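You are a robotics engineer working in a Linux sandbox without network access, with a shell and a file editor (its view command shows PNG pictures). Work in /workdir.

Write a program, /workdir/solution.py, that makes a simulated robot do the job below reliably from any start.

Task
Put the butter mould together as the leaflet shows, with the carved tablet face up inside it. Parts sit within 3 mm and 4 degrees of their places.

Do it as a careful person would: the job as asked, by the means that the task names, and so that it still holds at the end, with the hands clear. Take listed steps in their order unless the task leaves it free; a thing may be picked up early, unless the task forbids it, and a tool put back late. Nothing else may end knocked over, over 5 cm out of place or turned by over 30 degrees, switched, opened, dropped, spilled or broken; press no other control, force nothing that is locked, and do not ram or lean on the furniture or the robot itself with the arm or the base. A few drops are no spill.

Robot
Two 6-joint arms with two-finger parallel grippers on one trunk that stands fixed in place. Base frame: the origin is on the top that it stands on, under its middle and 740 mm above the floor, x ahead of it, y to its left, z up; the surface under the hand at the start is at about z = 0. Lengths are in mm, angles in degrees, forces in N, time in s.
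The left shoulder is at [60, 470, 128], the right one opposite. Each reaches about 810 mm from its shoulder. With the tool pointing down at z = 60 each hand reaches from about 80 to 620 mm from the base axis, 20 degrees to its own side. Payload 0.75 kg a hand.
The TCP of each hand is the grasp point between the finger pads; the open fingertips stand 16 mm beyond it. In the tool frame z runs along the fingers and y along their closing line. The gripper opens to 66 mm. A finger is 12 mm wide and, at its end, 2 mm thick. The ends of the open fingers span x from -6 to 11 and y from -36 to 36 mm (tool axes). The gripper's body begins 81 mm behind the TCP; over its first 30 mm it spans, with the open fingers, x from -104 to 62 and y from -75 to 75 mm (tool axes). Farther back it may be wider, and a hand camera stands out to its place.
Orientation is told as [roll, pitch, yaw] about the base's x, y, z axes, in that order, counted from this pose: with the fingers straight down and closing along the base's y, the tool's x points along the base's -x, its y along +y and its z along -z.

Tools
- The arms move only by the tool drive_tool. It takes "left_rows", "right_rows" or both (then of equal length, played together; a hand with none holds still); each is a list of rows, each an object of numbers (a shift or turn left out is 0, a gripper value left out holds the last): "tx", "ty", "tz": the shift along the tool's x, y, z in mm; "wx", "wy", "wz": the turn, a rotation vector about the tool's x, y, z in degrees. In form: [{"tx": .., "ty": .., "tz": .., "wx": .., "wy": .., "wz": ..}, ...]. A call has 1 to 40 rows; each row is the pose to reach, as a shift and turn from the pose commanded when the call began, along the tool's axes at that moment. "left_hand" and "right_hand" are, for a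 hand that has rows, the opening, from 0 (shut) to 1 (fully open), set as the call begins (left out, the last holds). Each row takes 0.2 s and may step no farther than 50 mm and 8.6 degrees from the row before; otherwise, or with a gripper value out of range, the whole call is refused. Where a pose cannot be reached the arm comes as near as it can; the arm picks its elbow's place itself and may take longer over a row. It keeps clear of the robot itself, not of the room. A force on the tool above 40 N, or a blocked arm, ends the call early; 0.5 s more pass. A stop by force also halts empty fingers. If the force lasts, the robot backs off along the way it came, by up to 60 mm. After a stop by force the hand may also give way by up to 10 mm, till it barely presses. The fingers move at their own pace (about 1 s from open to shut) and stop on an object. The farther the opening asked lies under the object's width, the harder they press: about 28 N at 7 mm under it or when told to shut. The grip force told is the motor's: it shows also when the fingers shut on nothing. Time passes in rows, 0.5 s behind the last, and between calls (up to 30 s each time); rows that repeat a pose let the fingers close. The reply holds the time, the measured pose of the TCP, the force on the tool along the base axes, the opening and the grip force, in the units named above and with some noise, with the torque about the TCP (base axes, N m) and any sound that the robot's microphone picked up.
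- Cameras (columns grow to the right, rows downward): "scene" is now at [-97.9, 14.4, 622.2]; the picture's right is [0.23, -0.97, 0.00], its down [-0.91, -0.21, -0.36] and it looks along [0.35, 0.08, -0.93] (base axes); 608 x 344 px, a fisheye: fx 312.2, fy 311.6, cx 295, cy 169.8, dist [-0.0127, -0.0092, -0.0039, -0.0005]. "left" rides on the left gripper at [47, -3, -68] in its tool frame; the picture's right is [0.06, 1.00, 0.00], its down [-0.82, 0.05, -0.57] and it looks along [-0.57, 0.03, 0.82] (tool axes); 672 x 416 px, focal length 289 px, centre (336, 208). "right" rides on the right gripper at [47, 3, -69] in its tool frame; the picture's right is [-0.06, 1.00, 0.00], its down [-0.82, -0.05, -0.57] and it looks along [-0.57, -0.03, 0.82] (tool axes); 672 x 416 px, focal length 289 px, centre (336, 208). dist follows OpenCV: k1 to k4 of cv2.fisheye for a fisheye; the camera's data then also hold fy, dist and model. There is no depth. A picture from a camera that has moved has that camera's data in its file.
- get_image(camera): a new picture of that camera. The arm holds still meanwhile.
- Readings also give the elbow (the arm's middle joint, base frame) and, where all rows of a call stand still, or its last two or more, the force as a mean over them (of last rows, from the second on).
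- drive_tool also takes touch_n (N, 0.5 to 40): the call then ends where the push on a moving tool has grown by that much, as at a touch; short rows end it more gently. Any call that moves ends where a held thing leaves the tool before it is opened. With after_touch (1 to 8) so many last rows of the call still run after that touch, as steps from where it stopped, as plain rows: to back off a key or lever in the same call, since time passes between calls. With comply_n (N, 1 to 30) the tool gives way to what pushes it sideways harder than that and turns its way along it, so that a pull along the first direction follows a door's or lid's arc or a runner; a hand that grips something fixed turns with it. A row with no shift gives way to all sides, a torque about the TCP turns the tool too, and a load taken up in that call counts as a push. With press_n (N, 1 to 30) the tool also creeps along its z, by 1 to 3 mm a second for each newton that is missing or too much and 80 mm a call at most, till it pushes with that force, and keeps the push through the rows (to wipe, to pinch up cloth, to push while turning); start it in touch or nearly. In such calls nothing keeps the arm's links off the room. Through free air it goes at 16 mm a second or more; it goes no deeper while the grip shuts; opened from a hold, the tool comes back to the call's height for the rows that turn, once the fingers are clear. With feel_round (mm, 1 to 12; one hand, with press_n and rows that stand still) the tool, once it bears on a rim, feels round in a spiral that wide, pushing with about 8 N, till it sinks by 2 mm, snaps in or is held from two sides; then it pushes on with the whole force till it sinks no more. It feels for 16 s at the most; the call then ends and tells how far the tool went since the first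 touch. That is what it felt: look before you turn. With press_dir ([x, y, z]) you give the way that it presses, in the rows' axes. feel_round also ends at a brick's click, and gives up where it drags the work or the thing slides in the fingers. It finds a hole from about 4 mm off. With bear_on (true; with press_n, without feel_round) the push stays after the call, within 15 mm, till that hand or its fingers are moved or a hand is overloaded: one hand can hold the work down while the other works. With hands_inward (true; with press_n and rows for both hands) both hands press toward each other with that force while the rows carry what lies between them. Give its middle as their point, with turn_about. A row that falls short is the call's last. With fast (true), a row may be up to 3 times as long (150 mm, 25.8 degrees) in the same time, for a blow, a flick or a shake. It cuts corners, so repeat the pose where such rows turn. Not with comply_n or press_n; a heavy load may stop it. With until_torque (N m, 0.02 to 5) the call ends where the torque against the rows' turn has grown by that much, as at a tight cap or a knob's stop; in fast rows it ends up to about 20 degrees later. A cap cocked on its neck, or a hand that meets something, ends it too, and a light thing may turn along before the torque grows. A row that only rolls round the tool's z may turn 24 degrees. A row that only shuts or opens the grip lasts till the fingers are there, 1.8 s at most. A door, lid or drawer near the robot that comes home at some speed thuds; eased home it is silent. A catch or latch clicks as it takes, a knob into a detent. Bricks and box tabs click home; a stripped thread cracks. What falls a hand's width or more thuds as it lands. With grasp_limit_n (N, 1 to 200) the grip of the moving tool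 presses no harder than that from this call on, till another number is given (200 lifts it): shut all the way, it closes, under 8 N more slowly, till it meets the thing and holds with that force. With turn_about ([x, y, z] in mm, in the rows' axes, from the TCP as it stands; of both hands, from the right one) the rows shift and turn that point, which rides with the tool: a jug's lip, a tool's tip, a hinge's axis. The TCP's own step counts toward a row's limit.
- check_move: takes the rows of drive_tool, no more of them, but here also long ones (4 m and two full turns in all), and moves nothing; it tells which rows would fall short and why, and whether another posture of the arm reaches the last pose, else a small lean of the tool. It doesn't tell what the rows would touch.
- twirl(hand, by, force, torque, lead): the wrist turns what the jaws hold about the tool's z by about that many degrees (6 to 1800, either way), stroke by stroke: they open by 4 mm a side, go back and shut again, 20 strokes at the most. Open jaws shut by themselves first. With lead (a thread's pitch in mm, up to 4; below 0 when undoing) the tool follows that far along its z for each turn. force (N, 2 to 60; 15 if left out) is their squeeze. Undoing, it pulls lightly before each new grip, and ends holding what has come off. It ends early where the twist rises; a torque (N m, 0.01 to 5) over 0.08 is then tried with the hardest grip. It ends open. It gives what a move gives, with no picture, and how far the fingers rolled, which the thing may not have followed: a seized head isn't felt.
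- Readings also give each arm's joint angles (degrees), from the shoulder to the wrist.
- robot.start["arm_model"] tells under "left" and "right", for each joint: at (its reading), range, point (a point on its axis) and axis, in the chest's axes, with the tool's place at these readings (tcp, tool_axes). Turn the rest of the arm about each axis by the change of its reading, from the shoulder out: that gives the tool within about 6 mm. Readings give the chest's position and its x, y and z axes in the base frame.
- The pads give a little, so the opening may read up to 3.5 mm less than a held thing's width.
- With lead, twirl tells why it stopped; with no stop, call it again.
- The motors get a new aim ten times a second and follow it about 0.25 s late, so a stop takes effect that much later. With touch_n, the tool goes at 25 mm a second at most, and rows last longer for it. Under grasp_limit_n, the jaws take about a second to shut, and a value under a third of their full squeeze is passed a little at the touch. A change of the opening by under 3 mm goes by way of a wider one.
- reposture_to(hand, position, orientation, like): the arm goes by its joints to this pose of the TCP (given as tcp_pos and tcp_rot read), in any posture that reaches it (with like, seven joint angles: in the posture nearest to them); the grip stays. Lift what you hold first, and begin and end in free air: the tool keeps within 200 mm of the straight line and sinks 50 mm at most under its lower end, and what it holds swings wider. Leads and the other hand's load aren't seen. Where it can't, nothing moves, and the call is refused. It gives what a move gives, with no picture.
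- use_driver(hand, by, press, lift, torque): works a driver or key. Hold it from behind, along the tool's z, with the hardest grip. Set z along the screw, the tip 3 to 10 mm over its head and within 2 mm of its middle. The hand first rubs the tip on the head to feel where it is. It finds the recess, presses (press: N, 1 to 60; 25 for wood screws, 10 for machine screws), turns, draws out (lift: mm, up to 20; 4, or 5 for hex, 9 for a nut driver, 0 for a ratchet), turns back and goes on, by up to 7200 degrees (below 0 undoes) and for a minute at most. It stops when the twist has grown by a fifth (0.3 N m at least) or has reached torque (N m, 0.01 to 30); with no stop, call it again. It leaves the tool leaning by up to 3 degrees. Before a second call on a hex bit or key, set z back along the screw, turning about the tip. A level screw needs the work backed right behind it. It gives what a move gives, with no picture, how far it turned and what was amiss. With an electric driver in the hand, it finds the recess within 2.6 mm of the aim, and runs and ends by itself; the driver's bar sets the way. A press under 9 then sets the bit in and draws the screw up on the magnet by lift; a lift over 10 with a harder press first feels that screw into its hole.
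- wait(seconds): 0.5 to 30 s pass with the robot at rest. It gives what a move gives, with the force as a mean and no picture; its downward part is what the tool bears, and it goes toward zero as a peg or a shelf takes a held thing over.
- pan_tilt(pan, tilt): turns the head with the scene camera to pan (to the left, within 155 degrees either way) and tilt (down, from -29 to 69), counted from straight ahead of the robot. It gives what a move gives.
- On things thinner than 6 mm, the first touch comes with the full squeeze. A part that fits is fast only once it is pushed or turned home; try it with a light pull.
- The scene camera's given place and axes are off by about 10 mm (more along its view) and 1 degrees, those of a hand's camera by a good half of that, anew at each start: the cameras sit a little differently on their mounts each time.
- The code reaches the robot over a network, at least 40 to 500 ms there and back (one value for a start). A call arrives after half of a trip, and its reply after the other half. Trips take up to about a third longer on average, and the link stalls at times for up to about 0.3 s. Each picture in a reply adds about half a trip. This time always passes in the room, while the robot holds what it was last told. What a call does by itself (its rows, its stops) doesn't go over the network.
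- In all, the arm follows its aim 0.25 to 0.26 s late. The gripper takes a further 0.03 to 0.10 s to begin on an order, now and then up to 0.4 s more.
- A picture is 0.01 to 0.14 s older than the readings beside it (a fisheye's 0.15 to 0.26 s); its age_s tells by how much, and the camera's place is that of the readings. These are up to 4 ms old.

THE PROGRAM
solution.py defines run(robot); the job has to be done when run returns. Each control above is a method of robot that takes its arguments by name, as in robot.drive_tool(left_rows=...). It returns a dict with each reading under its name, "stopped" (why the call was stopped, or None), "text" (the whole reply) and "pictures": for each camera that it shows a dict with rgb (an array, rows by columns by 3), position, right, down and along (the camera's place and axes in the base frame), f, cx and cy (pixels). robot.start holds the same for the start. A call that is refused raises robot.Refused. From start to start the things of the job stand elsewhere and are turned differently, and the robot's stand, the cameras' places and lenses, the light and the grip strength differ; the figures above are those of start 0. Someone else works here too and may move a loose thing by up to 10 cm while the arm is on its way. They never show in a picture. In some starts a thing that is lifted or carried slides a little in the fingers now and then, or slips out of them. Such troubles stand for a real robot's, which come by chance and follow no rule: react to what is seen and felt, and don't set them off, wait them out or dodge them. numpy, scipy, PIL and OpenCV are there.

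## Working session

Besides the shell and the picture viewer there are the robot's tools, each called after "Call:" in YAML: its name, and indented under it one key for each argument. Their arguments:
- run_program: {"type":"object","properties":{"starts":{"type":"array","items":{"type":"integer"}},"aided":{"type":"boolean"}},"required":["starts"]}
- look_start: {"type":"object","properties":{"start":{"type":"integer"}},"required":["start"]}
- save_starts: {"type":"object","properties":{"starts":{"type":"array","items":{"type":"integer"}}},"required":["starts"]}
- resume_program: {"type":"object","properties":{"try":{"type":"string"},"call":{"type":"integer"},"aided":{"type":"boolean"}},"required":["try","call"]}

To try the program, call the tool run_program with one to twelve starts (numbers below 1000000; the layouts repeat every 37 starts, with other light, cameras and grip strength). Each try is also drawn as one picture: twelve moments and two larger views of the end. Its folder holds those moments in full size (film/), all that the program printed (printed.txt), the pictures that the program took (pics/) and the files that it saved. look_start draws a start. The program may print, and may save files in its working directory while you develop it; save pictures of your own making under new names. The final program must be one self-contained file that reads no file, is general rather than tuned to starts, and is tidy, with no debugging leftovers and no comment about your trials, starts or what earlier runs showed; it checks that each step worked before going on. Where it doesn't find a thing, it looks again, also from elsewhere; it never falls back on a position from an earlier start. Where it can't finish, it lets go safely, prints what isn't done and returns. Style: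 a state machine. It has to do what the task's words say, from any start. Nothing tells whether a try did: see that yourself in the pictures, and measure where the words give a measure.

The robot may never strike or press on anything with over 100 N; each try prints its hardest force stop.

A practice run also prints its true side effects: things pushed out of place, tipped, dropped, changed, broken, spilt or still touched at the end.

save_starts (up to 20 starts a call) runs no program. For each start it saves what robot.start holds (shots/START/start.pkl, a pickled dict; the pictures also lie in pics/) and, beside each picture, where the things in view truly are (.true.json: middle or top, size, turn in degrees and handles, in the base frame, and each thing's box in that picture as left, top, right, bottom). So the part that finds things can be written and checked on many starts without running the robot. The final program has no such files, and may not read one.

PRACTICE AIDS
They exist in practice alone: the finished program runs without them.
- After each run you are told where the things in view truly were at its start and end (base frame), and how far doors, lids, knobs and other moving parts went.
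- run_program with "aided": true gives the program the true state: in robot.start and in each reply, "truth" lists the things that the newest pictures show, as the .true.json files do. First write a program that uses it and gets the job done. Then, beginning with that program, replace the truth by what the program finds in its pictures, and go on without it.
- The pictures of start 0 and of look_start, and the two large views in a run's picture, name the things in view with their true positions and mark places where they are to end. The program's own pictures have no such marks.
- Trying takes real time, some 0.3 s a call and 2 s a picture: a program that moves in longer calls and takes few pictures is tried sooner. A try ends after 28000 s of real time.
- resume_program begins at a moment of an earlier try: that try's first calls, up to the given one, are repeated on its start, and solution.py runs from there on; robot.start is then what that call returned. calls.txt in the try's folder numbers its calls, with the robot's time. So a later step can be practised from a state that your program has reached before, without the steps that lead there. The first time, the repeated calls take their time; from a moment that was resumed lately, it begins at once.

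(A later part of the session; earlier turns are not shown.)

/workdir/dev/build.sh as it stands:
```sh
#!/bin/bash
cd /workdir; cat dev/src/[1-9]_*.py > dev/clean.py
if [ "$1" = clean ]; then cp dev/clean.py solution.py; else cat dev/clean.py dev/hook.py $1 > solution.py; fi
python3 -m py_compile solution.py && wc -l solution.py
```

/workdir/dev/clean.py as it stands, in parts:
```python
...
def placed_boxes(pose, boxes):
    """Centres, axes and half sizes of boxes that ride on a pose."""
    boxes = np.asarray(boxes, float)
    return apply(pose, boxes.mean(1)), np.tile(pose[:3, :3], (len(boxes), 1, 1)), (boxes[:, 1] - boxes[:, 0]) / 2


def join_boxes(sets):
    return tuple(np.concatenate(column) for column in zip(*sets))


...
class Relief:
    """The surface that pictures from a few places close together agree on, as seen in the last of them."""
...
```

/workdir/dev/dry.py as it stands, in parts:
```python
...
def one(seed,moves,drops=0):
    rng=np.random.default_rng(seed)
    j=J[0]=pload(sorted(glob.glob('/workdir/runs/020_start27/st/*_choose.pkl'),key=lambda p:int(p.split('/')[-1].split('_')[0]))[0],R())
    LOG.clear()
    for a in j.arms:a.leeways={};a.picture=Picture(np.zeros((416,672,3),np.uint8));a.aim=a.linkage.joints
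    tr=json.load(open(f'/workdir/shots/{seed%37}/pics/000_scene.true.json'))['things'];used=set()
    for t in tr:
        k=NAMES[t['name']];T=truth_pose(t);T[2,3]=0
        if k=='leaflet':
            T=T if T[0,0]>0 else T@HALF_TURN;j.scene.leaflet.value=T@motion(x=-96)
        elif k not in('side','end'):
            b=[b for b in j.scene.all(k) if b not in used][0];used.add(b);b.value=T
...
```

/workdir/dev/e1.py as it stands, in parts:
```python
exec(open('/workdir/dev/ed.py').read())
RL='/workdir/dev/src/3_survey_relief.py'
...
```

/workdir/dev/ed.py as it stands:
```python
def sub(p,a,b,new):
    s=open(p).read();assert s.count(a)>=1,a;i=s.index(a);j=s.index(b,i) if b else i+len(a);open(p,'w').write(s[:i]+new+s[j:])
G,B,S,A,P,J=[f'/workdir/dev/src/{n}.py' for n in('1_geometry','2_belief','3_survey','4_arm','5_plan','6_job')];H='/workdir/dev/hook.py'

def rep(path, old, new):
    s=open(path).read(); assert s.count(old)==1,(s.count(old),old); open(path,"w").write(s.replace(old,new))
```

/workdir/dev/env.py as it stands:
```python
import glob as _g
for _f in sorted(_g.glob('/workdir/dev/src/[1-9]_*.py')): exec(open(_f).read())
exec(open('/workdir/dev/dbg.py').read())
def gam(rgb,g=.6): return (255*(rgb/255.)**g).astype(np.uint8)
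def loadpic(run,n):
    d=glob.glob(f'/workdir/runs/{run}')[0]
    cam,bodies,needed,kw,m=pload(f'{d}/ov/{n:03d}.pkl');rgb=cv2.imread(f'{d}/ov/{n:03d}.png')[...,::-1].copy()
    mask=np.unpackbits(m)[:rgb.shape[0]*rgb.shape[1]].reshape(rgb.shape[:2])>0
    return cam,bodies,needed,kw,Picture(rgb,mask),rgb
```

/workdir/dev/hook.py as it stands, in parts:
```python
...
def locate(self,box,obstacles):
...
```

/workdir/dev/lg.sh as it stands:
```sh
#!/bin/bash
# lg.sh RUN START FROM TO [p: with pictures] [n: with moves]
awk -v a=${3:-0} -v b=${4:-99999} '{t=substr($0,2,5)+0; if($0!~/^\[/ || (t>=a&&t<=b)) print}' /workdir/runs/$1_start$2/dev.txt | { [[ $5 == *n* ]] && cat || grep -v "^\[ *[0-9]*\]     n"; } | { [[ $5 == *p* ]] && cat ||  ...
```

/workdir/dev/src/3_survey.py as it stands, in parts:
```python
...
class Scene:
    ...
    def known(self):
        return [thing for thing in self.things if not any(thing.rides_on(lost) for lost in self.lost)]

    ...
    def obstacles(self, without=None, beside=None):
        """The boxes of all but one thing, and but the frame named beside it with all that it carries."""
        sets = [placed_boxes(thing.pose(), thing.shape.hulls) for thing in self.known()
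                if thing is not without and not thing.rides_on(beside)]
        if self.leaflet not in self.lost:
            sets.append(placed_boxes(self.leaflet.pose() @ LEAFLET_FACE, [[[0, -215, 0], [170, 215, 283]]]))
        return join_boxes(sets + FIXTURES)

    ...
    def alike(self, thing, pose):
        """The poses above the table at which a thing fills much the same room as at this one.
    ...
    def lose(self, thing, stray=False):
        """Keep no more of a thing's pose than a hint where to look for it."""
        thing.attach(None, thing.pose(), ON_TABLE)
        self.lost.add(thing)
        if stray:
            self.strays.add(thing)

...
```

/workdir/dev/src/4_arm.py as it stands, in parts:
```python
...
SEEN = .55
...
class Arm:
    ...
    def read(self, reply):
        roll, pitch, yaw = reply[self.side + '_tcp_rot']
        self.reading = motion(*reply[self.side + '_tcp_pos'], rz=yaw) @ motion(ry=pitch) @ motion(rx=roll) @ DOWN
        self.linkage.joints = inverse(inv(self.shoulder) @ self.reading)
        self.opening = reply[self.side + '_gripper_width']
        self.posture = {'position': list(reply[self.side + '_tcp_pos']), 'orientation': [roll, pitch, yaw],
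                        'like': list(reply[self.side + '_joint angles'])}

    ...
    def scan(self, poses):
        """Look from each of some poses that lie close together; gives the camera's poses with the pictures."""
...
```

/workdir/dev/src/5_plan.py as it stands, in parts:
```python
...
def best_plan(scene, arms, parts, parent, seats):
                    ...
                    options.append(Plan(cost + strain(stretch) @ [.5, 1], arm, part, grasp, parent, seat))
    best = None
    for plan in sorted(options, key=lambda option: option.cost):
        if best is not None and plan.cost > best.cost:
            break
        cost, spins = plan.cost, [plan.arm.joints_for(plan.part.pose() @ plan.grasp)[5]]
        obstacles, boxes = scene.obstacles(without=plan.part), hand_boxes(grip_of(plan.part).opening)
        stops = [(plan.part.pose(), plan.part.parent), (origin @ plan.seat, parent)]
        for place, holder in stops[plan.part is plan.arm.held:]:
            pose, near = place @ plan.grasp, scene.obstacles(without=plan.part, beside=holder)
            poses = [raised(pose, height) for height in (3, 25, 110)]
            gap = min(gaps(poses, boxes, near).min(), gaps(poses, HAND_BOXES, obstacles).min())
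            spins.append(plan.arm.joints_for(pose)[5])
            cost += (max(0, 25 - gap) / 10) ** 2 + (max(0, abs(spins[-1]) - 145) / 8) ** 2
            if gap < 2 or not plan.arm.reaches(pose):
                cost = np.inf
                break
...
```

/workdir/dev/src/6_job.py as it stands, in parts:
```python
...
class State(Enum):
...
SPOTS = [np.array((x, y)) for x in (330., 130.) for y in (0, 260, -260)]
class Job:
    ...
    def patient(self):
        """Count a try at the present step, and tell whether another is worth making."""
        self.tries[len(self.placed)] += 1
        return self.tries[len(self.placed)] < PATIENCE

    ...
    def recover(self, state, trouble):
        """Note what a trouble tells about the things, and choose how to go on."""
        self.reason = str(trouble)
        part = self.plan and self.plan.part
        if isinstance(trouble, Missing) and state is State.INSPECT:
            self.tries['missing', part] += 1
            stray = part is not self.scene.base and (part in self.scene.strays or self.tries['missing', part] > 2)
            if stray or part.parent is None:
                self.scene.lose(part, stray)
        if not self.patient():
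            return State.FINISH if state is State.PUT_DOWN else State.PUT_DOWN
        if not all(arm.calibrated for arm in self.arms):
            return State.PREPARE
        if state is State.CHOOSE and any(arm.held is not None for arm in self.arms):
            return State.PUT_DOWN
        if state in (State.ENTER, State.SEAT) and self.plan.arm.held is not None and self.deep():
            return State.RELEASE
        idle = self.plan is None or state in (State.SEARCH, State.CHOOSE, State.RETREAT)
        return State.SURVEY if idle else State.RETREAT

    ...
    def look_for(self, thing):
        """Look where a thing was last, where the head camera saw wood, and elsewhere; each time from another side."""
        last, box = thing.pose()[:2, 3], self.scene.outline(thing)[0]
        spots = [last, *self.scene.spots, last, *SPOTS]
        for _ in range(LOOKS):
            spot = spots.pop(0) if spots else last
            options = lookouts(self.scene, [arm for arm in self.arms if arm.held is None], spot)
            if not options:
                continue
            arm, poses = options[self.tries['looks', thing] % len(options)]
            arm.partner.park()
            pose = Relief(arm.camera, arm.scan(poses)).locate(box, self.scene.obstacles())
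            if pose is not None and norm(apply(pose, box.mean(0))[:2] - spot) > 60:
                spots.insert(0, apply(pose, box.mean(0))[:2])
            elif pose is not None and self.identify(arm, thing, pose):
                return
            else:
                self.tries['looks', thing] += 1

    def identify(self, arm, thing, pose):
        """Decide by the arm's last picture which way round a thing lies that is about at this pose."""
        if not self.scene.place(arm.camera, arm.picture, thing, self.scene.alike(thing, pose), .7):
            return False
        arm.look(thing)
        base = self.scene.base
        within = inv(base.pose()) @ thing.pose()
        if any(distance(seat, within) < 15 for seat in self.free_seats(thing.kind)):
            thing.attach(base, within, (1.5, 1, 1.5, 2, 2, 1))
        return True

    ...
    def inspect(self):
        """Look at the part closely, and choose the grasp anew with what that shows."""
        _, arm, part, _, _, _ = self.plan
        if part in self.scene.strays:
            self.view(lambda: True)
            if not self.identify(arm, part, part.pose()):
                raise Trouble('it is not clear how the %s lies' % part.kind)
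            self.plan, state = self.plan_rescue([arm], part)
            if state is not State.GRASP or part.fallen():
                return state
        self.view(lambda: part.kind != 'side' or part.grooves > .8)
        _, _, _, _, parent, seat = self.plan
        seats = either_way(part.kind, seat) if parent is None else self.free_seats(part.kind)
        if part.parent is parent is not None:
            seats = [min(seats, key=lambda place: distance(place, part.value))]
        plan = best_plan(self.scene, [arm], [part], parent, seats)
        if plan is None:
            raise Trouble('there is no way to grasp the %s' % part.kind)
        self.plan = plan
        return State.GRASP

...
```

View /workdir/pics/a.png

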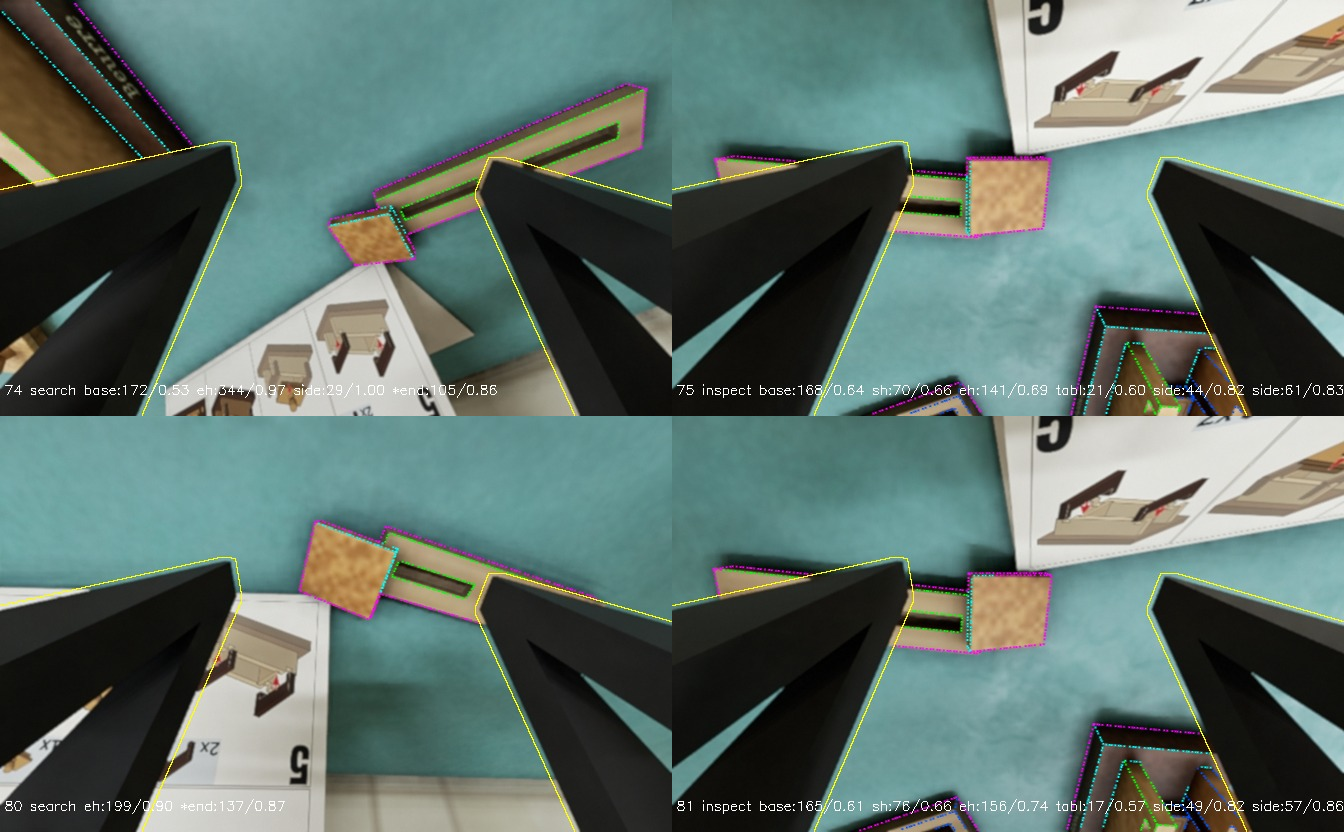

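```bash
cd /workdir; python3 - <<'E'
exec(open('/workdir/dev/ed.py').read())
rep(P,"stops[plan.part is plan.arm.held:]","stops[plan.part.parent is plan.arm.tool:]")
rep(J,"""        part = self.plan and self.plan.part
        if isinstance""","""        part, holding = self.plan and self.plan.part, any(arm.held is not None for arm in self.arms)
        if isinstance""")
rep(J,"""                self.scene.lose(part, stray)
        if not self.patient():
""","""                self.scene.lose(part, stray)
        if state is State.CHOOSE and not holding:
            for stray in self.scene.strays:
                self.scene.lose(stray)
                self.tries['looks', stray] += 1
        if not self.patient():
""")
rep(J,"""        if state is State.CHOOSE and any(arm.held is not None for arm in self.arms):
""","""        if state is State.CHOOSE and holding:
""")
rep(J,"""        spots = [last, *self.scene.spots, last, *SPOTS]
""","""        spots = [last, *self.scene.spots, last, *SPOTS]
        twins = [other for other in self.scene.known() if other.kind == thing.kind and other not in self.placed]
""")
rep(J,"""            pose = Relief(arm.camera, arm.scan(poses)).locate(box, self.scene.obstacles())
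""","""            relief = Relief(arm.camera, arm.scan(poses))
            # A like part that has come to lean in its rack mustn't be taken for the lost one.
            berths = [placed_boxes(twin.pose(), twin.shape.hulls + [[0, -12, 0], [0, 12, 0]]) for twin in twins]
            pose = relief.locate(box, join_boxes([self.scene.obstacles(), *berths]))
""")
rep(J,"self.identify(arm, thing, pose):","self.identify(arm, thing, pose, .7):")
rep(J,"def identify(self, arm, thing, pose):","def identify(self, arm, thing, pose, least):")
rep(J,"self.scene.alike(thing, pose), .7):","self.scene.alike(thing, pose), least):")
rep(J,"self.identify(arm, part, part.pose()):","self.identify(arm, part, part.pose(), SEEN):")
E
awk 'length>120{print FILENAME": "FNR": "length}' dev/src/*.py; sed -n 60,100p dev/dry.py | cut -c1-250; W=200 dev/lg.sh 039 145 880 990 | head -40; W=200 dev/lg.sh 039 151 454 760 | grep -v "in hand" | head -50
```

```text
        if state is State.INSPECT:
            n+=1
            if n-1 in when:
                b=j.plan.part
                while b.parent is not None:b=b.parent
                for _ in range(100):
                    a=rng.uniform(0,360);T=motion(*rng.uniform(40,100)*np.array([np.cos(a),np.sin(a)]))@b.value@motion(rz=rng.uniform(-20,20))
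                    if gaps([T],b.shape.hulls,j.scene.obstacles(beside=b))[0]>8 and T[0,3]>-40:
                        b.value=T;LOG.append(f'moved {b.kind}');state=State.CHOOSE;break
                if state is State.CHOOSE:continue
        if state is State.CARRY and len(j.placed) in fall:
            fall.discard(len(j.placed));b=j.plan.part;u=rng.random();c=u*b.pose()[:2,3]+(1-u)*j.scene.base.pose()[:2,3];b.lie=[*FLAT,*FLAT,UPRIGHT,*ON_END][rng.integers(5+2*(b.kind!='side'))];j.scene.strays.add(b)
            for _ in range(300):
                T=planar(*c+rng.normal(0,30+_/3,2),rng.uniform(0,360))@b.rest()
                if gaps([T],b.shape.hulls,j.scene.obstacles(without=b))[0]>3:break
            j.plan.arm.held=None;j.plan.arm.opening=0;b.attach(None,T,(1,1,.2,.1,.1,1));j.plan.arm.set_fingers(0);LOG.append(f'DROP {b.kind} {b.lie} {six(b.footprint())[[0,1,5]].round()} gap {gaps([T],b.shape.hulls,j.scene.obstacles(without=b))[0]:.0
        if state is State.DRAG:costs.append(f'D{j.plan.cost:.0f}')
        if state is State.GRASP:costs.append(f"{j.plan.part.kind[0]}{'T'*(j.plan.parent is None)}{j.plan.cost:.0f}")
        try: state=getattr(j,j.state)()
        except Trouble as t: LOG.append(f'TROUBLE {j.state} {t}');state=j.recover(state,t)
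        if state is State.FINISH:break
    print(seed,'OK' if not j.left_to_do() else 'FAIL',' '.join(costs),'|','; '.join(f'{k}'+(f' x{v}' if v>1 else '') for k,v in Counter(LOG).items())[:400],flush=True)
if __name__=='__main__':
  for s in range(int(sys.argv[1]),int(sys.argv[2])):
    try:one(s,*map(int,(sys.argv+['0','0'])[3:5]))
    except Exception:print(s,traceback.format_exc()[-700:])
[ 881] CHOOSE call 443
[ 881] plan right rammer cost 1.9 grasp [ 3. 0. 52. 0. 16. 0.] at [ 376. -112. 0.] seat [ 0. 0. 65. 0. 0. 0.]
[ 881] INSPECT call 443 right rammer w 65.8
[ 886] plan right rammer cost 1.9 grasp [ 3. 0. 52. 0. 16. 0.] at [ 376. -112. 0.] seat [ 0. 0. 65. 0. 0. 0.]
[ 886] GRASP call 445 right rammer w 65.8
[ 899] TAKE right rammer miss [-0.8 -0.2 1.1 0.1 -0.1 -0. ] w 27.3 F [4. 4. 8.]
[ 901] CARRY call 452 right rammer w 27.3
[ 906] in hand [ 0.8 -0. -1.7 -0.3 -0.3 -0.2] errors [ 0.1 -0.1 0.1 -1.6 0.3 0.7]
[ 906] AIM call 454 right rammer w 27.3
[ 919] AIMED rammer (-1, -1) [ 1.5 -2.6 29. ] tilt 7 err [-0.2 0.4 -0.3]
[ 919] ENTER call 460 right rammer w 27.2
[ 924] touch [-3. -1.8 18.3 -0.1 -0.1 0. ] [18.2 18.2 18.4 18.3] true [-3.5 -1.9 18. ] tilt 0 err [0.5 0.4 0.3]
[ 924] SEAT call 462 right rammer w 27.2
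[ 924] RESULT rammer LIFT_OUT looks 1 true [-3.5 -1.9 18. ] tilt 0 err [0.5 0.4 0.3] [-3. -1.8 18.3 -0.1 -0.1 0. ] hand [ 1. -0.1 -1.9 -0.3 -1. -0. ]
[ 924] LIFT_OUT call 462 right rammer w 27.2
[ 927] CARRY call 463 right rammer w 27.2
[ 930] in hand [ 0.9 -0.1 -1.8 -0.3 -0.8 -0.1] errors [ 0.1 -0.1 0.1 -1.6 0.3 0.7]
[ 930] AIM call 465 right rammer w 27.2
[ 937] AIMED rammer (1, -1) [-1.3 -1.8 27. ] tilt 8 err [ 0. 0.8 -0.5]
[ 937] ENTER call 468 right rammer w 27.2
[ 943] touch [ 1.2 -2. 18.3 0.1 -0.6 0.3] [17.8 17.9 18.7 18.8] true [ 0.1 -2.2 18. ] tilt 0 err [0.6 0.4 0.3]
[ 943] SEAT call 470 right rammer w 27.2
[ 943] RESULT rammer LIFT_OUT looks 1 true [ 0.1 -2.2 18. ] tilt 0 err [0.6 0.4 0.3] [ 1.2 -2. 18.3 0.1 -0.6 0.3] hand [ 1.1 -0.1 -2. -0.2 -1.2 -0.1]
[ 943] LIFT_OUT call 470 right rammer w 27.2
[ 946] CARRY call 471 right rammer w 27.2
[ 949] in hand [ 0.9 -0. -1.9 -0.2 -0.9 -0.1] errors [ 0.1 -0.1 0.1 -1.6 0.3 0.7]
[ 949] AIM call 473 right rammer w 27.1
[ 957] AIMED rammer (-1, 1) [ 0.4 1.4 27. ] tilt 8 err [0.2 0. 0.4]
[ 957] ENTER call 476 right rammer w 27.1
[ 962] touch [-1.1 1.4 11.7 -0.1 0. -0.1] [11.8 11.6 11.8 11.6] true [-1. 1.7 11. ] tilt 1 err [-0.5 0. 0.7]
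[ 962] SEAT call 478 right rammer w 27.1
[ 970] touch [ 0.5 2.1 0.3 0.1 -1. -0.1] [-0.5 -0.5 1.1 1.2] true [0.4 1.4 0. ] tilt 0 err [-0.7 1. 0.3]
[ 970] RESULT rammer RELEASE looks 2 true [0.4 1.4 0. ] tilt 0 err [-0.7 1. 0.3] [ 0.5 2.1 0.3 0.1 -1. -0.1] hand [ 1.5 0. -1.9 0.3 -2.4 0. ]
[ 970] RELEASE call 483 right rammer w 27.1
[ 977] CHECK call 486 right rammer w 52.0
[ 979] SEATED rammer [ 1.1 0.7 -0.9 -0.2 -0.6 0. ] true [0.9 0.5 0. ] tilt 0 err [-0.1 0.3 -0.9] others [1.4 2.1 0.8 2.3 0.9 0.1 1.3]
[ 979] SURVEY call 488
[ 985] CHOOSE call 490
[ 985] plan right rammer cost 1.9 grasp [ 3. 0. 52. 0. 16. 0.] at [219. 26. 65.] seat [ 0. 0. 65. 0. 0. 0.]
[ 985] FINISH call 490
[ 454] DROPPED side from 148: [137.0, -51.0, 7.0] tilt 90 z [0.0, 14.0] lost 1
[ 454] SEARCH call 195
[ 469] LOCATE 32460 (array([266., 12., 23.]), array([-0.03, -1. , -0.02])) 2.3s
[ 485] LOCATE 31609 (array([174., -10., 44.]), array([-0.03, 0.26, -0.97])) 2.6s
[ 501] LOCATE 20865 (array([142., -10., 46.]), array([0.03, 0.34, 0.94])) 2.5s
[ 501] PLACE side False merits [0.1 0.21 0.18 0.13] centre [161. -85. 176.] up [0.11 0.59 0.8 ] (180, 0) true ([137.0, -51.0, 7.0], 90)
[ 517] LOCATE 27980 (array([255., 3., 23.]), array([-0.04, -1. , -0. ])) 2.5s
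[ 534] LOCATE 23697 (array([258., -5., 24.]), array([ 0.01, 0.93, -0.37])) 2.4s
[ 534] PLACE side False merits [0.08 0.05 0.08 0.09] centre [161. -85. 176.] up [0.11 0.59 0.8 ] (90, 0) true ([137.0, -51.0, 7.0], 90)
[ 557] LOCATE 5302 (array([ -17., -512., 42.]), array([ 0.14, -0.48, -0.87])) 2.4s
[ 582] LOCATE 6240 (array([ -68., -483., 63.]), array([0.02, 1. , 0.03])) 2.4s
[ 582] PLACE side False merits [0.08 0.04 0.04 0.05] centre [161. -85. 176.] up [0.11 0.59 0.8 ] (90, 0) true ([137.0, -51.0, 7.0], 90)
[ 612] LOCATE 32243 (array([273., 6., 23.]), array([-0.03, 1. , 0.09])) 2.4s
[ 629] LOCATE 38622 (array([365., 24., 28.]), array([-0.1 , 0.97, 0.21])) 2.2s
[ 646] LOCATE 39678 (array([125., -49., 8.]), array([-0. , -1. , 0.08])) 2.4s
[ 656] RECOVER call 270 right side w 65.9 Trouble('not found: side')
[ 656] SURVEY call 270
[ 656] SEARCH call 271
[ 670] LOCATE 32116 (array([295., -21., 26.]), array([-0.07, 0.97, 0.25])) 2.7s
[ 687] LOCATE 40366 (array([230., 10., 23.]), array([-0.03, -1. , 0.01])) 2.7s
[ 703] LOCATE 21119 (array([314., 19., 28.]), array([0.04, 1. , 0.05])) 3.3s
[ 724] LOCATE 31049 (array([344., -54., 61.]), array([ 0.56, -0.82, 0.1 ])) 2.0s
[ 741] LOCATE 39719 (array([331., 14., 33.]), array([-0.07, -0.99, -0.12])) 2.9s
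[ 760] LOCATE 29750 (array([352., -77., 47.]), array([ 0.44, -0.81, -0.4 ])) 2.6s
```

```bash
cd /workdir; nproc; sed -i "s/^    LOG.clear()$/    LOG.clear();j.shifts=[]/" dev/dry.py; for k in 0 1 2 3; do (OMP_NUM_THREADS=1 timeout 550 python3 dev/dry.py $((k*10)) $((k*10+10)) 2 0 > /tmp/dry$k.txt 2>&1 &) ; done; sleep 5; while pgrep -f dev/dry.py >/dev/null; do sleep 3; done; cat /tmp/dry[0-3].txt | sed 's/check_move x[0-9]*;\?//' | cut -c1-150
```

```text
2
0 OK bT0 t1 s2 s2 e0 e1 c1 c1 r3 | moved tablet;  moved clamp
1 OK bT0 t1 s2 s2 e0 e1 c1 c2 r2 |  moved side holder
2 OK bT0 t5 s2 s2 e0 e0 c2 c3 r3 |  moved side holder; moved end holder
3 OK bT2 t2 s2 s5 e0 e3 c2 c3 r4 |  moved base; few seat end 40
4 OK t1 s2 s3 e1 e2 c1 c5 r3 |  moved end holder x2; few seat end 40
5 OK t1 s2 s3 e0 e1 c1 c3 r1 |  moved tablet; moved rammer
6 OK t1 s2 s2 e0 e2 c1 c5 r6 | check_move; moved end holder; few seat end 40; moved rammer
7 OK t1 s2 s7 e1 e2 c1 c1 r1 |  moved tablet; moved side holder; few seat end 40
8 OK bT0 t1 s2 s3 e1 e2 c1 c3 r1 |  moved end holder; few seat end 40; moved clamp
9 OK bT0 t1 s2 s2 e0 e3 c1 c4 r1 |  moved end holder x2
10 OK bT0 t1 s2 s2 e0 e0 c1 c2 r3 |  moved end holder; moved clamp
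11 OK bT0 t1 s2 s3 e1 e1 c1 c1 r1 |  moved tablet; moved side holder
12 OK bT0 t2 s2 s2 e0 e3 c1 c3 r0 |  moved side holder; moved end holder; few seat end 40
13 OK bT0 t1 s2 s2 e0 e4 c1 c1 r2 | moved base x2; 
14 OK bT0 t1 s2 s2 e0 e1 c1 cT1 c1 r3 |  moved side holder; moved end holder
15 OK bT0 t1 s2 s3 e0 e0 c1 c2 r0 |  moved side holder; moved end holder
16 OK t1 s3 s4 e1 e3 c1 c2 r1 | moved tablet;  moved end holder; few seat end 40
17 OK t1 s2 s2 e1 eT3 e2 c1 c2 r1 | moved base;  moved tablet
18 OK bT0 t1 s2 s2 e0 e1 c1 c1 r2 | moved rammer
19 OK bT0 t1 s2 s2 e0 e1 c1 c1 r2 |  moved side holder x2
20 OK bT0 t4 s2 s2 e0 e2 c1 c4 r2 |  moved side holder x2
21 OK bT1 t2 s2 s4 e0 eT0 e2 c1 c4 r1 |  moved side holder; moved end holder
22 OK t6 s2 sT2 s4 e0 e5 c1 c2 r0 | moved tablet;  moved side; few seat end 40
23 OK bT0 t1 s2 s2 e0 e1 c1 c2 r1 | moved tablet; moved end holder; 
24 OK bT0 t1 s2 s3 e0 e2 c1 c1 r1 |  moved side holder; moved end holder
25 OK bT0 t1 s2 s4 e0 e3 c1 c1 r1 | moved base x2; 
26 OK t1 s2 s3 e0 e2 c1 c4 r3 |  moved clamp x2
27 OK t1 s2 s2 e0 e3 c1 c4 r0 |  moved end holder; moved rammer
28 OK t1 s2 s2 e1 eT1 e1 c1 c1 r3 | moved base; moved tablet; 
29 OK t1 s2 s3 e0 e1 c1 c2 r1 |  moved side holder; moved end holder
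30 OK t2 s2 s2 e0 e0 c1 cT2 c2 r1 | check_move; moved side holder; moved clamp
31 OK bT0 t1 s2 s2 e1 e2 c1 c3 r1 |  moved side holder; moved end holder; few seat end 40
32 OK bT0 t2 s2 s2 e0 e4 c1 c2 r3 |  moved end holder x2; few seat end 40
33 OK bT0 t2 s2 s2 e0 e1 c1 c2 r0 | check_move; moved end holder x2
34 OK bT0 t1 s2 s2 e0 e0 c1 c2 r3 | moved base;  moved side holder
35 OK bT0 t1 s2 s2 e1 e3 c1 c2 r3 | moved base; 
36 OK bT0 t1 s2 s2 e1 e4 c1 c4 r1 |  few seat end 40; moved clamp x2
37 OK bT0 t1 s2 s3 e0 e1 c1 c1 r3 |  moved side holder
38 OK t1 s2 s3 e0 eT1 e1 c1 c2 r0 | moved base;  moved clamp
39 OK bT0 t5 s2 s2 e0 e0 c3 c3 r3 |  moved end holder; moved clamp
```

```bash
cd /workdir; dev/build.sh clean; cp -r dev/src dev/src_040; cp solution.py dev/solution_040.py; grep -n "open(\|pickle\|truth\|DEV" solution.py
```

```text
2391 solution.py
```

Call:
run_program:
  starts: [160,161,162,163,164,165,166,167,168,169,170,171]

```text
start 160: the program ran to its end; ended at 680 s after 348 calls; force stops 0; side effects: none; picture: runs/040_start160/film.png
truly, at the start (base frame, mm): butter mould base middle [135.0, -69.0, 14.0], turned -94.0 degrees; carved tablet middle [268.0, -170.0, 9.0], turned -99.0 degrees; grooved side middle [39.0, 256.0, 38.0], turned -118.0 degrees; end board middle [293.0, 267.0, 34.0], turned -86.0 degrees; wooden clamp middle [275.0, -401.0, 23.0], turned -108.0 degrees; grooved side middle [88.0, 230.0, 38.0], turned -118.0 degrees; end board middle [301.0, 171.0, 34.0], turned -86.0 degrees; wooden clamp middle [-11.0, -218.0, 23.0], turned 150.0 degrees; butter rammer middle [263.0, -315.0, 32.0], turned -17.0 degrees; leaflet middle [457.0, -107.0, 133.0], turned -89.0 degrees; end holder middle [297.0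, 219.0, 8.0], turned -86.0 degrees; side holder middle [63.0, 243.0, 8.0], turned -118.0 degrees
truly, at the end (base frame, mm): butter mould base middle [175.0, -31.0, 14.0], turned -105.0 degrees; carved tablet middle [174.0, -31.0, 30.0], turned -105.0 degrees; grooved side middle [142.0, -23.0, 51.0], turned -105.0 degrees; end board middle [189.0, 21.0, 55.0], turned 165.0 degrees; wooden clamp middle [194.0, 40.0, 76.0], turned -105.0 degrees; grooved side middle [206.0, -40.0, 51.0], turned 75.0 degrees; end board middle [160.0, -84.0, 55.0], turned -15.0 degrees; wooden clamp middle [155.0, -103.0, 76.0], turned 75.0 degrees; butter rammer middle [175.0, -32.0, 97.0], turned 75.0 degrees; end holder middle [297.0, 221.0, 8.0], turned -85.0 degrees
The butter mould is together.

start 161: the program ran to its end; ended at 610 s after 333 calls; force stops 0; side effects: none; picture: runs/040_start161/film.png
truly, at the start (base frame, mm): butter mould base middle [328.0, -98.0, 14.0], turned 119.0 degrees; carved tablet middle [321.0, -496.0, 9.0], turned -21.0 degrees; grooved side middle [173.0, 242.0, 38.0], turned -76.0 degrees; end board middle [492.0, 242.0, 34.0], turned -105.0 degrees; wooden clamp middle [92.0, -131.0, 23.0], turned 41.0 degrees; grooved side middle [227.0, 256.0, 38.0], turned -76.0 degrees; end board middle [467.0, 149.0, 34.0], turned -105.0 degrees; wooden clamp middle [413.0, -308.0, 23.0], turned 11.0 degrees; butter rammer middle [298.0, -351.0, 32.0], turned -50.0 degrees; leaflet middle [589.0, -135.0, 133.0], turned -88.0 degrees; end holder middle [479.0, 195.0, 8.0], turned -105.0 degrees; side holder middle [200.0, 249.0, 8.0], turned -76.0 degrees
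truly, at the end (base frame, mm): butter mould base middle [224.0, 0.0, 14.0], turned 164.0 degrees; carved tablet middle [223.0, 0.0, 30.0], turned -16.0 degrees; grooved side middle [215.0, -32.0, 51.0], turned -16.0 degrees; end board middle [171.0, 15.0, 55.0], turned -106.0 degrees; wooden clamp middle [295.0, -20.0, 76.0], turned -16.0 degrees; grooved side middle [233.0, 32.0, 51.0], turned 164.0 degrees; end board middle [276.0, -14.0, 55.0], turned -106.0 degrees; wooden clamp middle [152.0, 20.0, 76.0], turned -16.0 degrees; butter rammer middle [225.0, 1.0, 97.0], turned -16.0 degrees; side holder middle [200.0, 250.0, 8.0], turned -76.0 degrees
The butter mould is together.

start 162: the program ran to its end; ended at 657 s after 345 calls; force stops 0; side effects: none; picture: runs/040_start162/film.png
truly, at the start (base frame, mm): butter mould base middle [375.0, 175.0, 14.0], turned -117.0 degrees; carved tablet middle [163.0, 136.0, 9.0], turned -33.0 degrees; grooved side middle [258.0, 460.0, 38.0], turned -86.0 degrees; end board middle [432.0, 478.0, 34.0], turned -96.0 degrees; wooden clamp middle [239.0, -150.0, 23.0], turned -36.0 degrees; grooved side middle [314.0, 464.0, 38.0], turned -86.0 degrees; end board middle [421.0, 383.0, 34.0], turned -96.0 degrees; wooden clamp middle [213.0, -33.0, 23.0], turned -141.0 degrees; butter rammer middle [355.0, -54.0, 32.0], turned 75.0 degrees; end holder middle [427.0, 431.0, 8.0], turned -96.0 degrees; side holder middle [286.0, 462.0, 8.0], turned -86.0 degrees; leaflet middle [613.0, 225.0, 133.0], turned -88.0 degrees
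truly, at the end (base frame, mm): butter mould base middle [357.0, 95.0, 14.0], turned 180.0 degrees; grooved side middle [357.0, 62.0, 51.0], turned 0.0 degrees; end board middle [411.0, 96.0, 55.0], turned -90.0 degrees; wooden clamp middle [431.0, 96.0, 76.0], turned 180.0 degrees; grooved side middle [357.0, 129.0, 51.0], turned 180.0 degrees; end board middle [303.0, 95.0, 55.0], turned -90.0 degrees; wooden clamp middle [283.0, 96.0, 76.0], turned 180.0 degrees; butter rammer middle [357.0, 95.0, 97.0], turned 0.0 degrees; side holder middle [284.0, 462.0, 8.0], turned -86.0 degrees; end holder middle [428.0, 431.0, 8.0], turned -97.0 degrees
The butter mould is together.

start 163: the program ran to its end; ended at 594 s after 307 calls; force stops 0; side effects: none; picture: runs/040_start163/film.png
truly, at the start (base frame, mm): butter mould base middle [295.0, -20.0, 14.0], turned 20.0 degrees; carved tablet middle [297.0, -357.0, 9.0], turned -13.0 degrees; grooved side middle [196.0, 254.0, 38.0], turned -119.0 degrees; end board middle [375.0, 265.0, 34.0], turned -96.0 degrees; wooden clamp middle [252.0, -166.0, 23.0], turned -103.0 degrees; grooved side middle [245.0, 227.0, 38.0], turned -119.0 degrees; end board middle [365.0, 170.0, 34.0], turned -96.0 degrees; wooden clamp middle [272.0, -488.0, 23.0], turned -58.0 degrees; butter rammer middle [430.0, -294.0, 32.0], turned 6.0 degrees; end holder middle [370.0, 218.0, 8.0], turned -96.0 degrees; side holder middle [221.0, 240.0, 8.0], turned -119.0 degrees; leaflet middle [570.0, 69.0, 133.0], turned -91.0 degrees
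truly, at the end (base frame, mm): butter mould base middle [194.0, 3.0, 14.0], turned -1.0 degrees; carved tablet middle [194.0, 3.0, 30.0], turned -1.0 degrees; grooved side middle [193.0, -30.0, 51.0], turned -1.0 degrees; end board middle [248.0, 2.0, 55.0], turned -91.0 degrees; wooden clamp middle [268.0, 2.0, 76.0], turned 179.0 degrees; grooved side middle [194.0, 36.0, 51.0], turned 179.0 degrees; end board middle [139.0, 3.0, 55.0], turned -91.0 degrees; wooden clamp middle [120.0, 3.0, 76.0], turned -1.0 degrees; butter rammer middle [193.0, 2.0, 97.0], turned -1.0 degrees; side holder middle [220.0, 241.0, 8.0], turned -119.0 degrees
The butter mould is together.

start 164: the program ran to its end; ended at 473 s after 279 calls; force stops 0; side effects: none; picture: runs/040_start164/film.png
truly, at the start (base frame, mm): butter mould base middle [313.0, -25.0, 14.0], turned 179.0 degrees; carved tablet middle [167.0, -250.0, 9.0], turned 0.0 degrees; grooved side middle [155.0, 243.0, 38.0], turned -64.0 degrees; end board middle [334.0, 225.0, 34.0], turned -83.0 degrees; wooden clamp middle [268.0, -265.0, 23.0], turned -160.0 degrees; grooved side middle [205.0, 268.0, 38.0], turned -64.0 degrees; end board middle [346.0, 130.0, 34.0], turned -83.0 degrees; wooden clamp middle [254.0, -413.0, 23.0], turned -132.0 degrees; butter rammer middle [120.0, -32.0, 32.0], turned -124.0 degrees; end holder middle [340.0, 178.0, 8.0], turned -83.0 degrees; side holder middle [180.0, 255.0, 8.0], turned -64.0 degrees; leaflet middle [573.0, 46.0, 133.0], turned -101.0 degrees
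truly, at the end (base frame, mm): butter mould base middle [314.0, -25.0, 14.0], turned 179.0 degrees; carved tablet middle [314.0, -26.0, 30.0], turned -1.0 degrees; grooved side middle [313.0, -59.0, 51.0], turned -1.0 degrees; end board middle [367.0, -26.0, 55.0], turned -91.0 degrees; wooden clamp middle [239.0, -24.0, 76.0], turned 179.0 degrees; grooved side middle [314.0, 8.0, 51.0], turned 179.0 degrees; end board middle [259.0, -24.0, 55.0], turned -91.0 degrees; wooden clamp middle [387.0, -27.0, 76.0], turned 179.0 degrees; butter rammer middle [312.0, -25.0, 97.0], turned 179.0 degrees; side holder middle [180.0, 257.0, 8.0], turned -64.0 degrees
The butter mould is together.

start 165: the program ran to its end; ended at 544 s after 300 calls; force stops 0; side effects: none; picture: runs/040_start165/film.png
truly, at the start (base frame, mm): butter mould base middle [211.0, -60.0, 14.0], turned -67.0 degrees; carved tablet middle [280.0, -412.0, 9.0], turned 96.0 degrees; grooved side middle [162.0, 219.0, 38.0], turned -53.0 degrees; end board middle [381.0, 216.0, 34.0], turned -100.0 degrees; wooden clamp middle [127.0, -242.0, 23.0], turned -113.0 degrees; grooved side middle [207.0, 252.0, 38.0], turned -53.0 degrees; end board middle [364.0, 121.0, 34.0], turned -100.0 degrees; wooden clamp middle [363.0, -271.0, 23.0], turned -102.0 degrees; butter rammer middle [398.0, -62.0, 32.0], turned 63.0 degrees; end holder middle [373.0, 168.0, 8.0], turned -100.0 degrees; leaflet middle [573.0, -70.0, 133.0], turned -91.0 degrees; side holder middle [185.0, 236.0, 8.0], turned -53.0 degrees
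truly, at the end (base frame, mm): butter mould base middle [215.0, -15.0, 14.0], turned -29.0 degrees; carved tablet middle [215.0, -15.0, 30.0], turned 151.0 degrees; grooved side middle [199.0, -44.0, 51.0], turned -29.0 degrees; end board middle [263.0, -41.0, 55.0], turned -119.0 degrees; wooden clamp middle [279.0, -51.0, 76.0], turned 151.0 degrees; grooved side middle [231.0, 14.0, 51.0], turned 151.0 degrees; end board middle [168.0, 12.0, 55.0], turned -119.0 degrees; wooden clamp middle [150.0, 22.0, 76.0], turned -29.0 degrees; butter rammer middle [216.0, -16.0, 97.0], turned -29.0 degrees; side holder middle [185.0, 236.0, 8.0], turned -54.0 degrees
The butter mould is together.

start 166: the program ran to its end; ended at 640 s after 321 calls; force stops 0; side effects: none; picture: runs/040_start166/film.png
truly, at the start (base frame, mm): butter mould base middle [249.0, -48.0, 14.0], turned 166.0 degrees; carved tablet middle [437.0, -63.0, 9.0], turned -126.0 degrees; grooved side middle [230.0, 268.0, 38.0], turned -105.0 degrees; end board middle [403.0, 293.0, 34.0], turned -96.0 degrees; wooden clamp middle [80.0, -193.0, 23.0], turned -148.0 degrees; grooved side middle [284.0, 253.0, 38.0], turned -105.0 degrees; end board middle [393.0, 198.0, 34.0], turned -96.0 degrees; wooden clamp middle [476.0, -263.0, 23.0], turned -57.0 degrees; butter rammer middle [312.0, -302.0, 32.0], turned 112.0 degrees; end holder middle [398.0, 245.0, 8.0], turned -96.0 degrees; side holder middle [257.0, 260.0, 8.0], turned -105.0 degrees; leaflet middle [639.0, 19.0, 133.0], turned -85.0 degrees
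truly, at the end (base frame, mm): butter mould base middle [215.0, 1.0, 14.0], turned 167.0 degrees; carved tablet middle [215.0, 1.0, 30.0], turned -13.0 degrees; grooved side middle [207.0, -31.0, 51.0], turned -13.0 degrees; end board middle [267.0, -11.0, 55.0], turned -103.0 degrees; wooden clamp middle [287.0, -16.0, 76.0], turned 167.0 degrees; grooved side middle [222.0, 33.0, 51.0], turned 167.0 degrees; end board middle [162.0, 13.0, 55.0], turned -103.0 degrees; wooden clamp middle [143.0, 18.0, 76.0], turned -13.0 degrees; butter rammer middle [215.0, 0.0, 97.0], turned 167.0 degrees; side holder middle [257.0, 260.0, 8.0], turned -105.0 degrees; end holder middle [398.0, 245.0, 8.0], turned -96.0 degrees
The butter mould is together.

start 167: the program ran to its end; ended at 575 s after 295 calls; force stops 0; side effects: none; picture: runs/040_start167/film.png
truly, at the start (base frame, mm): butter mould base middle [393.0, -46.0, 14.0], turned -69.0 degrees; carved tablet middle [182.0, -237.0, 9.0], turned -22.0 degrees; grooved side middle [193.0, 244.0, 38.0], turned -73.0 degrees; end board middle [446.0, 281.0, 34.0], turned -124.0 degrees; wooden clamp middle [359.0, -226.0, 23.0], turned 116.0 degrees; grooved side middle [246.0, 260.0, 38.0], turned -73.0 degrees; end board middle [393.0, 201.0, 34.0], turned -124.0 degrees; wooden clamp middle [277.0, -523.0, 23.0], turned -139.0 degrees; butter rammer middle [436.0, -395.0, 32.0], turned -95.0 degrees; end holder middle [419.0, 241.0, 8.0], turned -124.0 degrees; side holder middle [220.0, 252.0, 8.0], turned -73.0 degrees; leaflet middle [632.0, -72.0, 133.0], turned -86.0 degrees
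truly, at the end (base frame, mm): butter mould base middle [222.0, -6.0, 14.0], turned -30.0 degrees; carved tablet middle [222.0, -6.0, 30.0], turned -30.0 degrees; grooved side middle [206.0, -35.0, 51.0], turned -30.0 degrees; end board middle [269.0, -33.0, 55.0], turned -120.0 degrees; wooden clamp middle [286.0, -43.0, 76.0], turned 150.0 degrees; grooved side middle [239.0, 22.0, 51.0], turned 150.0 degrees; end board middle [176.0, 21.0, 55.0], turned -120.0 degrees; wooden clamp middle [158.0, 31.0, 76.0], turned -30.0 degrees; butter rammer middle [224.0, -7.0, 97.0], turned -30.0 degrees; side holder middle [220.0, 253.0, 8.0], turned -73.0 degrees; end holder middle [419.0, 241.0, 8.0], turned -124.0 degrees
The butter mould is together.

start 168: the program ran to its end; ended at 583 s after 319 calls; force stops 0; side effects: none; picture: runs/040_start168/film.png
truly, at the start (base frame, mm): butter mould base middle [283.0, 177.0, 14.0], turned 104.0 degrees; carved tablet middle [127.0, 37.0, 9.0], turned 114.0 degrees; grooved side middle [216.0, 420.0, 38.0], turned -88.0 degrees; end board middle [349.0, 509.0, 34.0], turned -94.0 degrees; wooden clamp middle [287.0, -250.0, 23.0], turned 121.0 degrees; grooved side middle [272.0, 422.0, 38.0], turned -88.0 degrees; end board middle [343.0, 413.0, 34.0], turned -94.0 degrees; wooden clamp middle [219.0, -366.0, 23.0], turned 128.0 degrees; butter rammer middle [313.0, -124.0, 32.0], turned 16.0 degrees; end holder middle [346.0, 461.0, 8.0], turned -94.0 degrees; side holder middle [244.0, 421.0, 8.0], turned -88.0 degrees; leaflet middle [532.0, 195.0, 133.0], turned -88.0 degrees
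truly, at the end (base frame, mm): butter mould base middle [276.0, 47.0, 14.0], turned 120.0 degrees; carved tablet middle [276.0, 47.0, 30.0], turned 120.0 degrees; grooved side middle [305.0, 63.0, 51.0], turned 120.0 degrees; end board middle [304.0, -1.0, 55.0], turned -150.0 degrees; wooden clamp middle [313.0, -17.0, 76.0], turned 120.0 degrees; grooved side middle [248.0, 30.0, 51.0], turned -60.0 degrees; end board middle [250.0, 94.0, 55.0], turned -150.0 degrees; wooden clamp middle [239.0, 111.0, 76.0], turned -60.0 degrees; butter rammer middle [277.0, 47.0, 97.0], turned -60.0 degrees; end holder middle [347.0, 461.0, 8.0], turned -94.0 degrees; side holder middle [243.0, 421.0, 8.0], turned -88.0 degrees
The butter mould is together.

start 169: the program ran to its end; ended at 672 s after 360 calls; force stops 0; side effects: none; picture: runs/040_start169/film.png
truly, at the start (base frame, mm): butter mould base middle [338.0, -22.0, 14.0], turned 95.0 degrees; carved tablet middle [225.0, -302.0, 9.0], turned 70.0 degrees; grooved side middle [127.0, 254.0, 38.0], turned -96.0 degrees; end board middle [315.0, 353.0, 34.0], turned -89.0 degrees; wooden clamp middle [256.0, -420.0, 23.0], turned -62.0 degrees; grooved side middle [182.0, 248.0, 38.0], turned -96.0 degrees; end board middle [316.0, 257.0, 34.0], turned -89.0 degrees; wooden clamp middle [357.0, -246.0, 23.0], turned -139.0 degrees; butter rammer middle [186.0, -56.0, 32.0], turned -104.0 degrees; end holder middle [316.0, 305.0, 8.0], turned -89.0 degrees; leaflet middle [568.0, 5.0, 133.0], turned -95.0 degrees; side holder middle [154.0, 251.0, 8.0], turned -96.0 degrees
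truly, at the end (base frame, mm): butter mould base middle [319.0, 36.0, 14.0], turned 120.0 degrees; grooved side middle [290.0, 19.0, 51.0], turned -60.0 degrees; end board middle [293.0, 83.0, 55.0], turned -150.0 degrees; wooden clamp middle [355.0, -29.0, 76.0], turned -60.0 degrees; grooved side middle [348.0, 52.0, 51.0], turned 120.0 degrees; end board middle [346.0, -11.0, 55.0], turned -150.0 degrees; wooden clamp middle [282.0, 100.0, 76.0], turned -60.0 degrees; butter rammer middle [319.0, 37.0, 97.0], turned -60.0 degrees; end holder middle [315.0, 306.0, 8.0], turned -89.0 degrees; side holder middle [154.0, 252.0, 8.0], turned -95.0 degrees
The butter mould is together.

start 170: the program ran to its end; ended at 636 s after 378 calls; force stops 0; side effects: none; picture: runs/040_start170/film.png
truly, at the start (base frame, mm): butter mould base middle [194.0, -17.0, 14.0], turned 96.0 degrees; carved tablet middle [37.0, -205.0, 9.0], turned -146.0 degrees; grooved side middle [123.0, 270.0, 38.0], turned -62.0 degrees; end board middle [347.0, 339.0, 34.0], turned -71.0 degrees; wooden clamp middle [174.0, -258.0, 23.0], turned -46.0 degrees; grooved side middle [172.0, 296.0, 38.0], turned -62.0 degrees; end board middle [379.0, 249.0, 34.0], turned -71.0 degrees; wooden clamp middle [354.0, -418.0, 23.0], turned 65.0 degrees; butter rammer middle [340.0, -219.0, 32.0], turned 176.0 degrees; end holder middle [363.0, 294.0, 8.0], turned -71.0 degrees; leaflet middle [601.0, 39.0, 133.0], turned -92.0 degrees; side holder middle [147.0, 283.0, 8.0], turned -62.0 degrees
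truly, at the end (base frame, mm): butter mould base middle [193.0, -18.0, 14.0], turned 96.0 degrees; carved tablet middle [193.0, -18.0, 30.0], turned 96.0 degrees; grooved side middle [226.0, -14.0, 51.0], turned 96.0 degrees; end board middle [188.0, 36.0, 55.0], turned -173.0 degrees; wooden clamp middle [185.0, 56.0, 76.0], turned 97.0 degrees; grooved side middle [161.0, -22.0, 51.0], turned -84.0 degrees; end board middle [200.0, -72.0, 55.0], turned 7.0 degrees; wooden clamp middle [202.0, -91.0, 76.0], turned 97.0 degrees; butter rammer middle [194.0, -17.0, 97.0], turned -84.0 degrees; end holder middle [362.0, 296.0, 8.0], turned -70.0 degrees; side holder middle [146.0, 285.0, 8.0], turned -62.0 degrees
The butter mould is together.

start 171: the program ran to its end; ended at 595 s after 378 calls; force stops 0; side effects: none; picture: runs/040_start171/film.png
truly, at the start (base frame, mm): butter mould base middle [347.0, -96.0, 14.0], turned -3.0 degrees; carved tablet middle [366.0, -444.0, 9.0], turned -118.0 degrees; grooved side middle [239.0, 194.0, 38.0], turned -99.0 degrees; end board middle [421.0, 218.0, 34.0], turned -100.0 degrees; wooden clamp middle [86.0, -203.0, 23.0], turned -173.0 degrees; grooved side middle [294.0, 185.0, 38.0], turned -99.0 degrees; end board middle [403.0, 124.0, 34.0], turned -100.0 degrees; wooden clamp middle [121.0, -333.0, 23.0], turned 31.0 degrees; butter rammer middle [316.0, -242.0, 32.0], turned 167.0 degrees; end holder middle [412.0, 171.0, 8.0], turned -100.0 degrees; side holder middle [267.0, 190.0, 8.0], turned -99.0 degrees; leaflet middle [614.0, -4.0, 133.0], turned -77.0 degrees
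truly, at the end (base frame, mm): butter mould base middle [212.0, -20.0, 14.0], turned -13.0 degrees; carved tablet middle [212.0, -20.0, 30.0], turned -13.0 degrees; grooved side middle [204.0, -52.0, 51.0], turned -13.0 degrees; end board middle [265.0, -33.0, 55.0], turned 77.0 degrees; wooden clamp middle [284.0, -36.0, 76.0], turned 167.0 degrees; grooved side middle [220.0, 13.0, 51.0], turned 167.0 degrees; end board middle [159.0, -8.0, 55.0], turned -103.0 degrees; wooden clamp middle [140.0, -2.0, 76.0], turned -13.0 degrees; butter rammer middle [211.0, -18.0, 97.0], turned 167.0 degrees
The butter mould is together.
```

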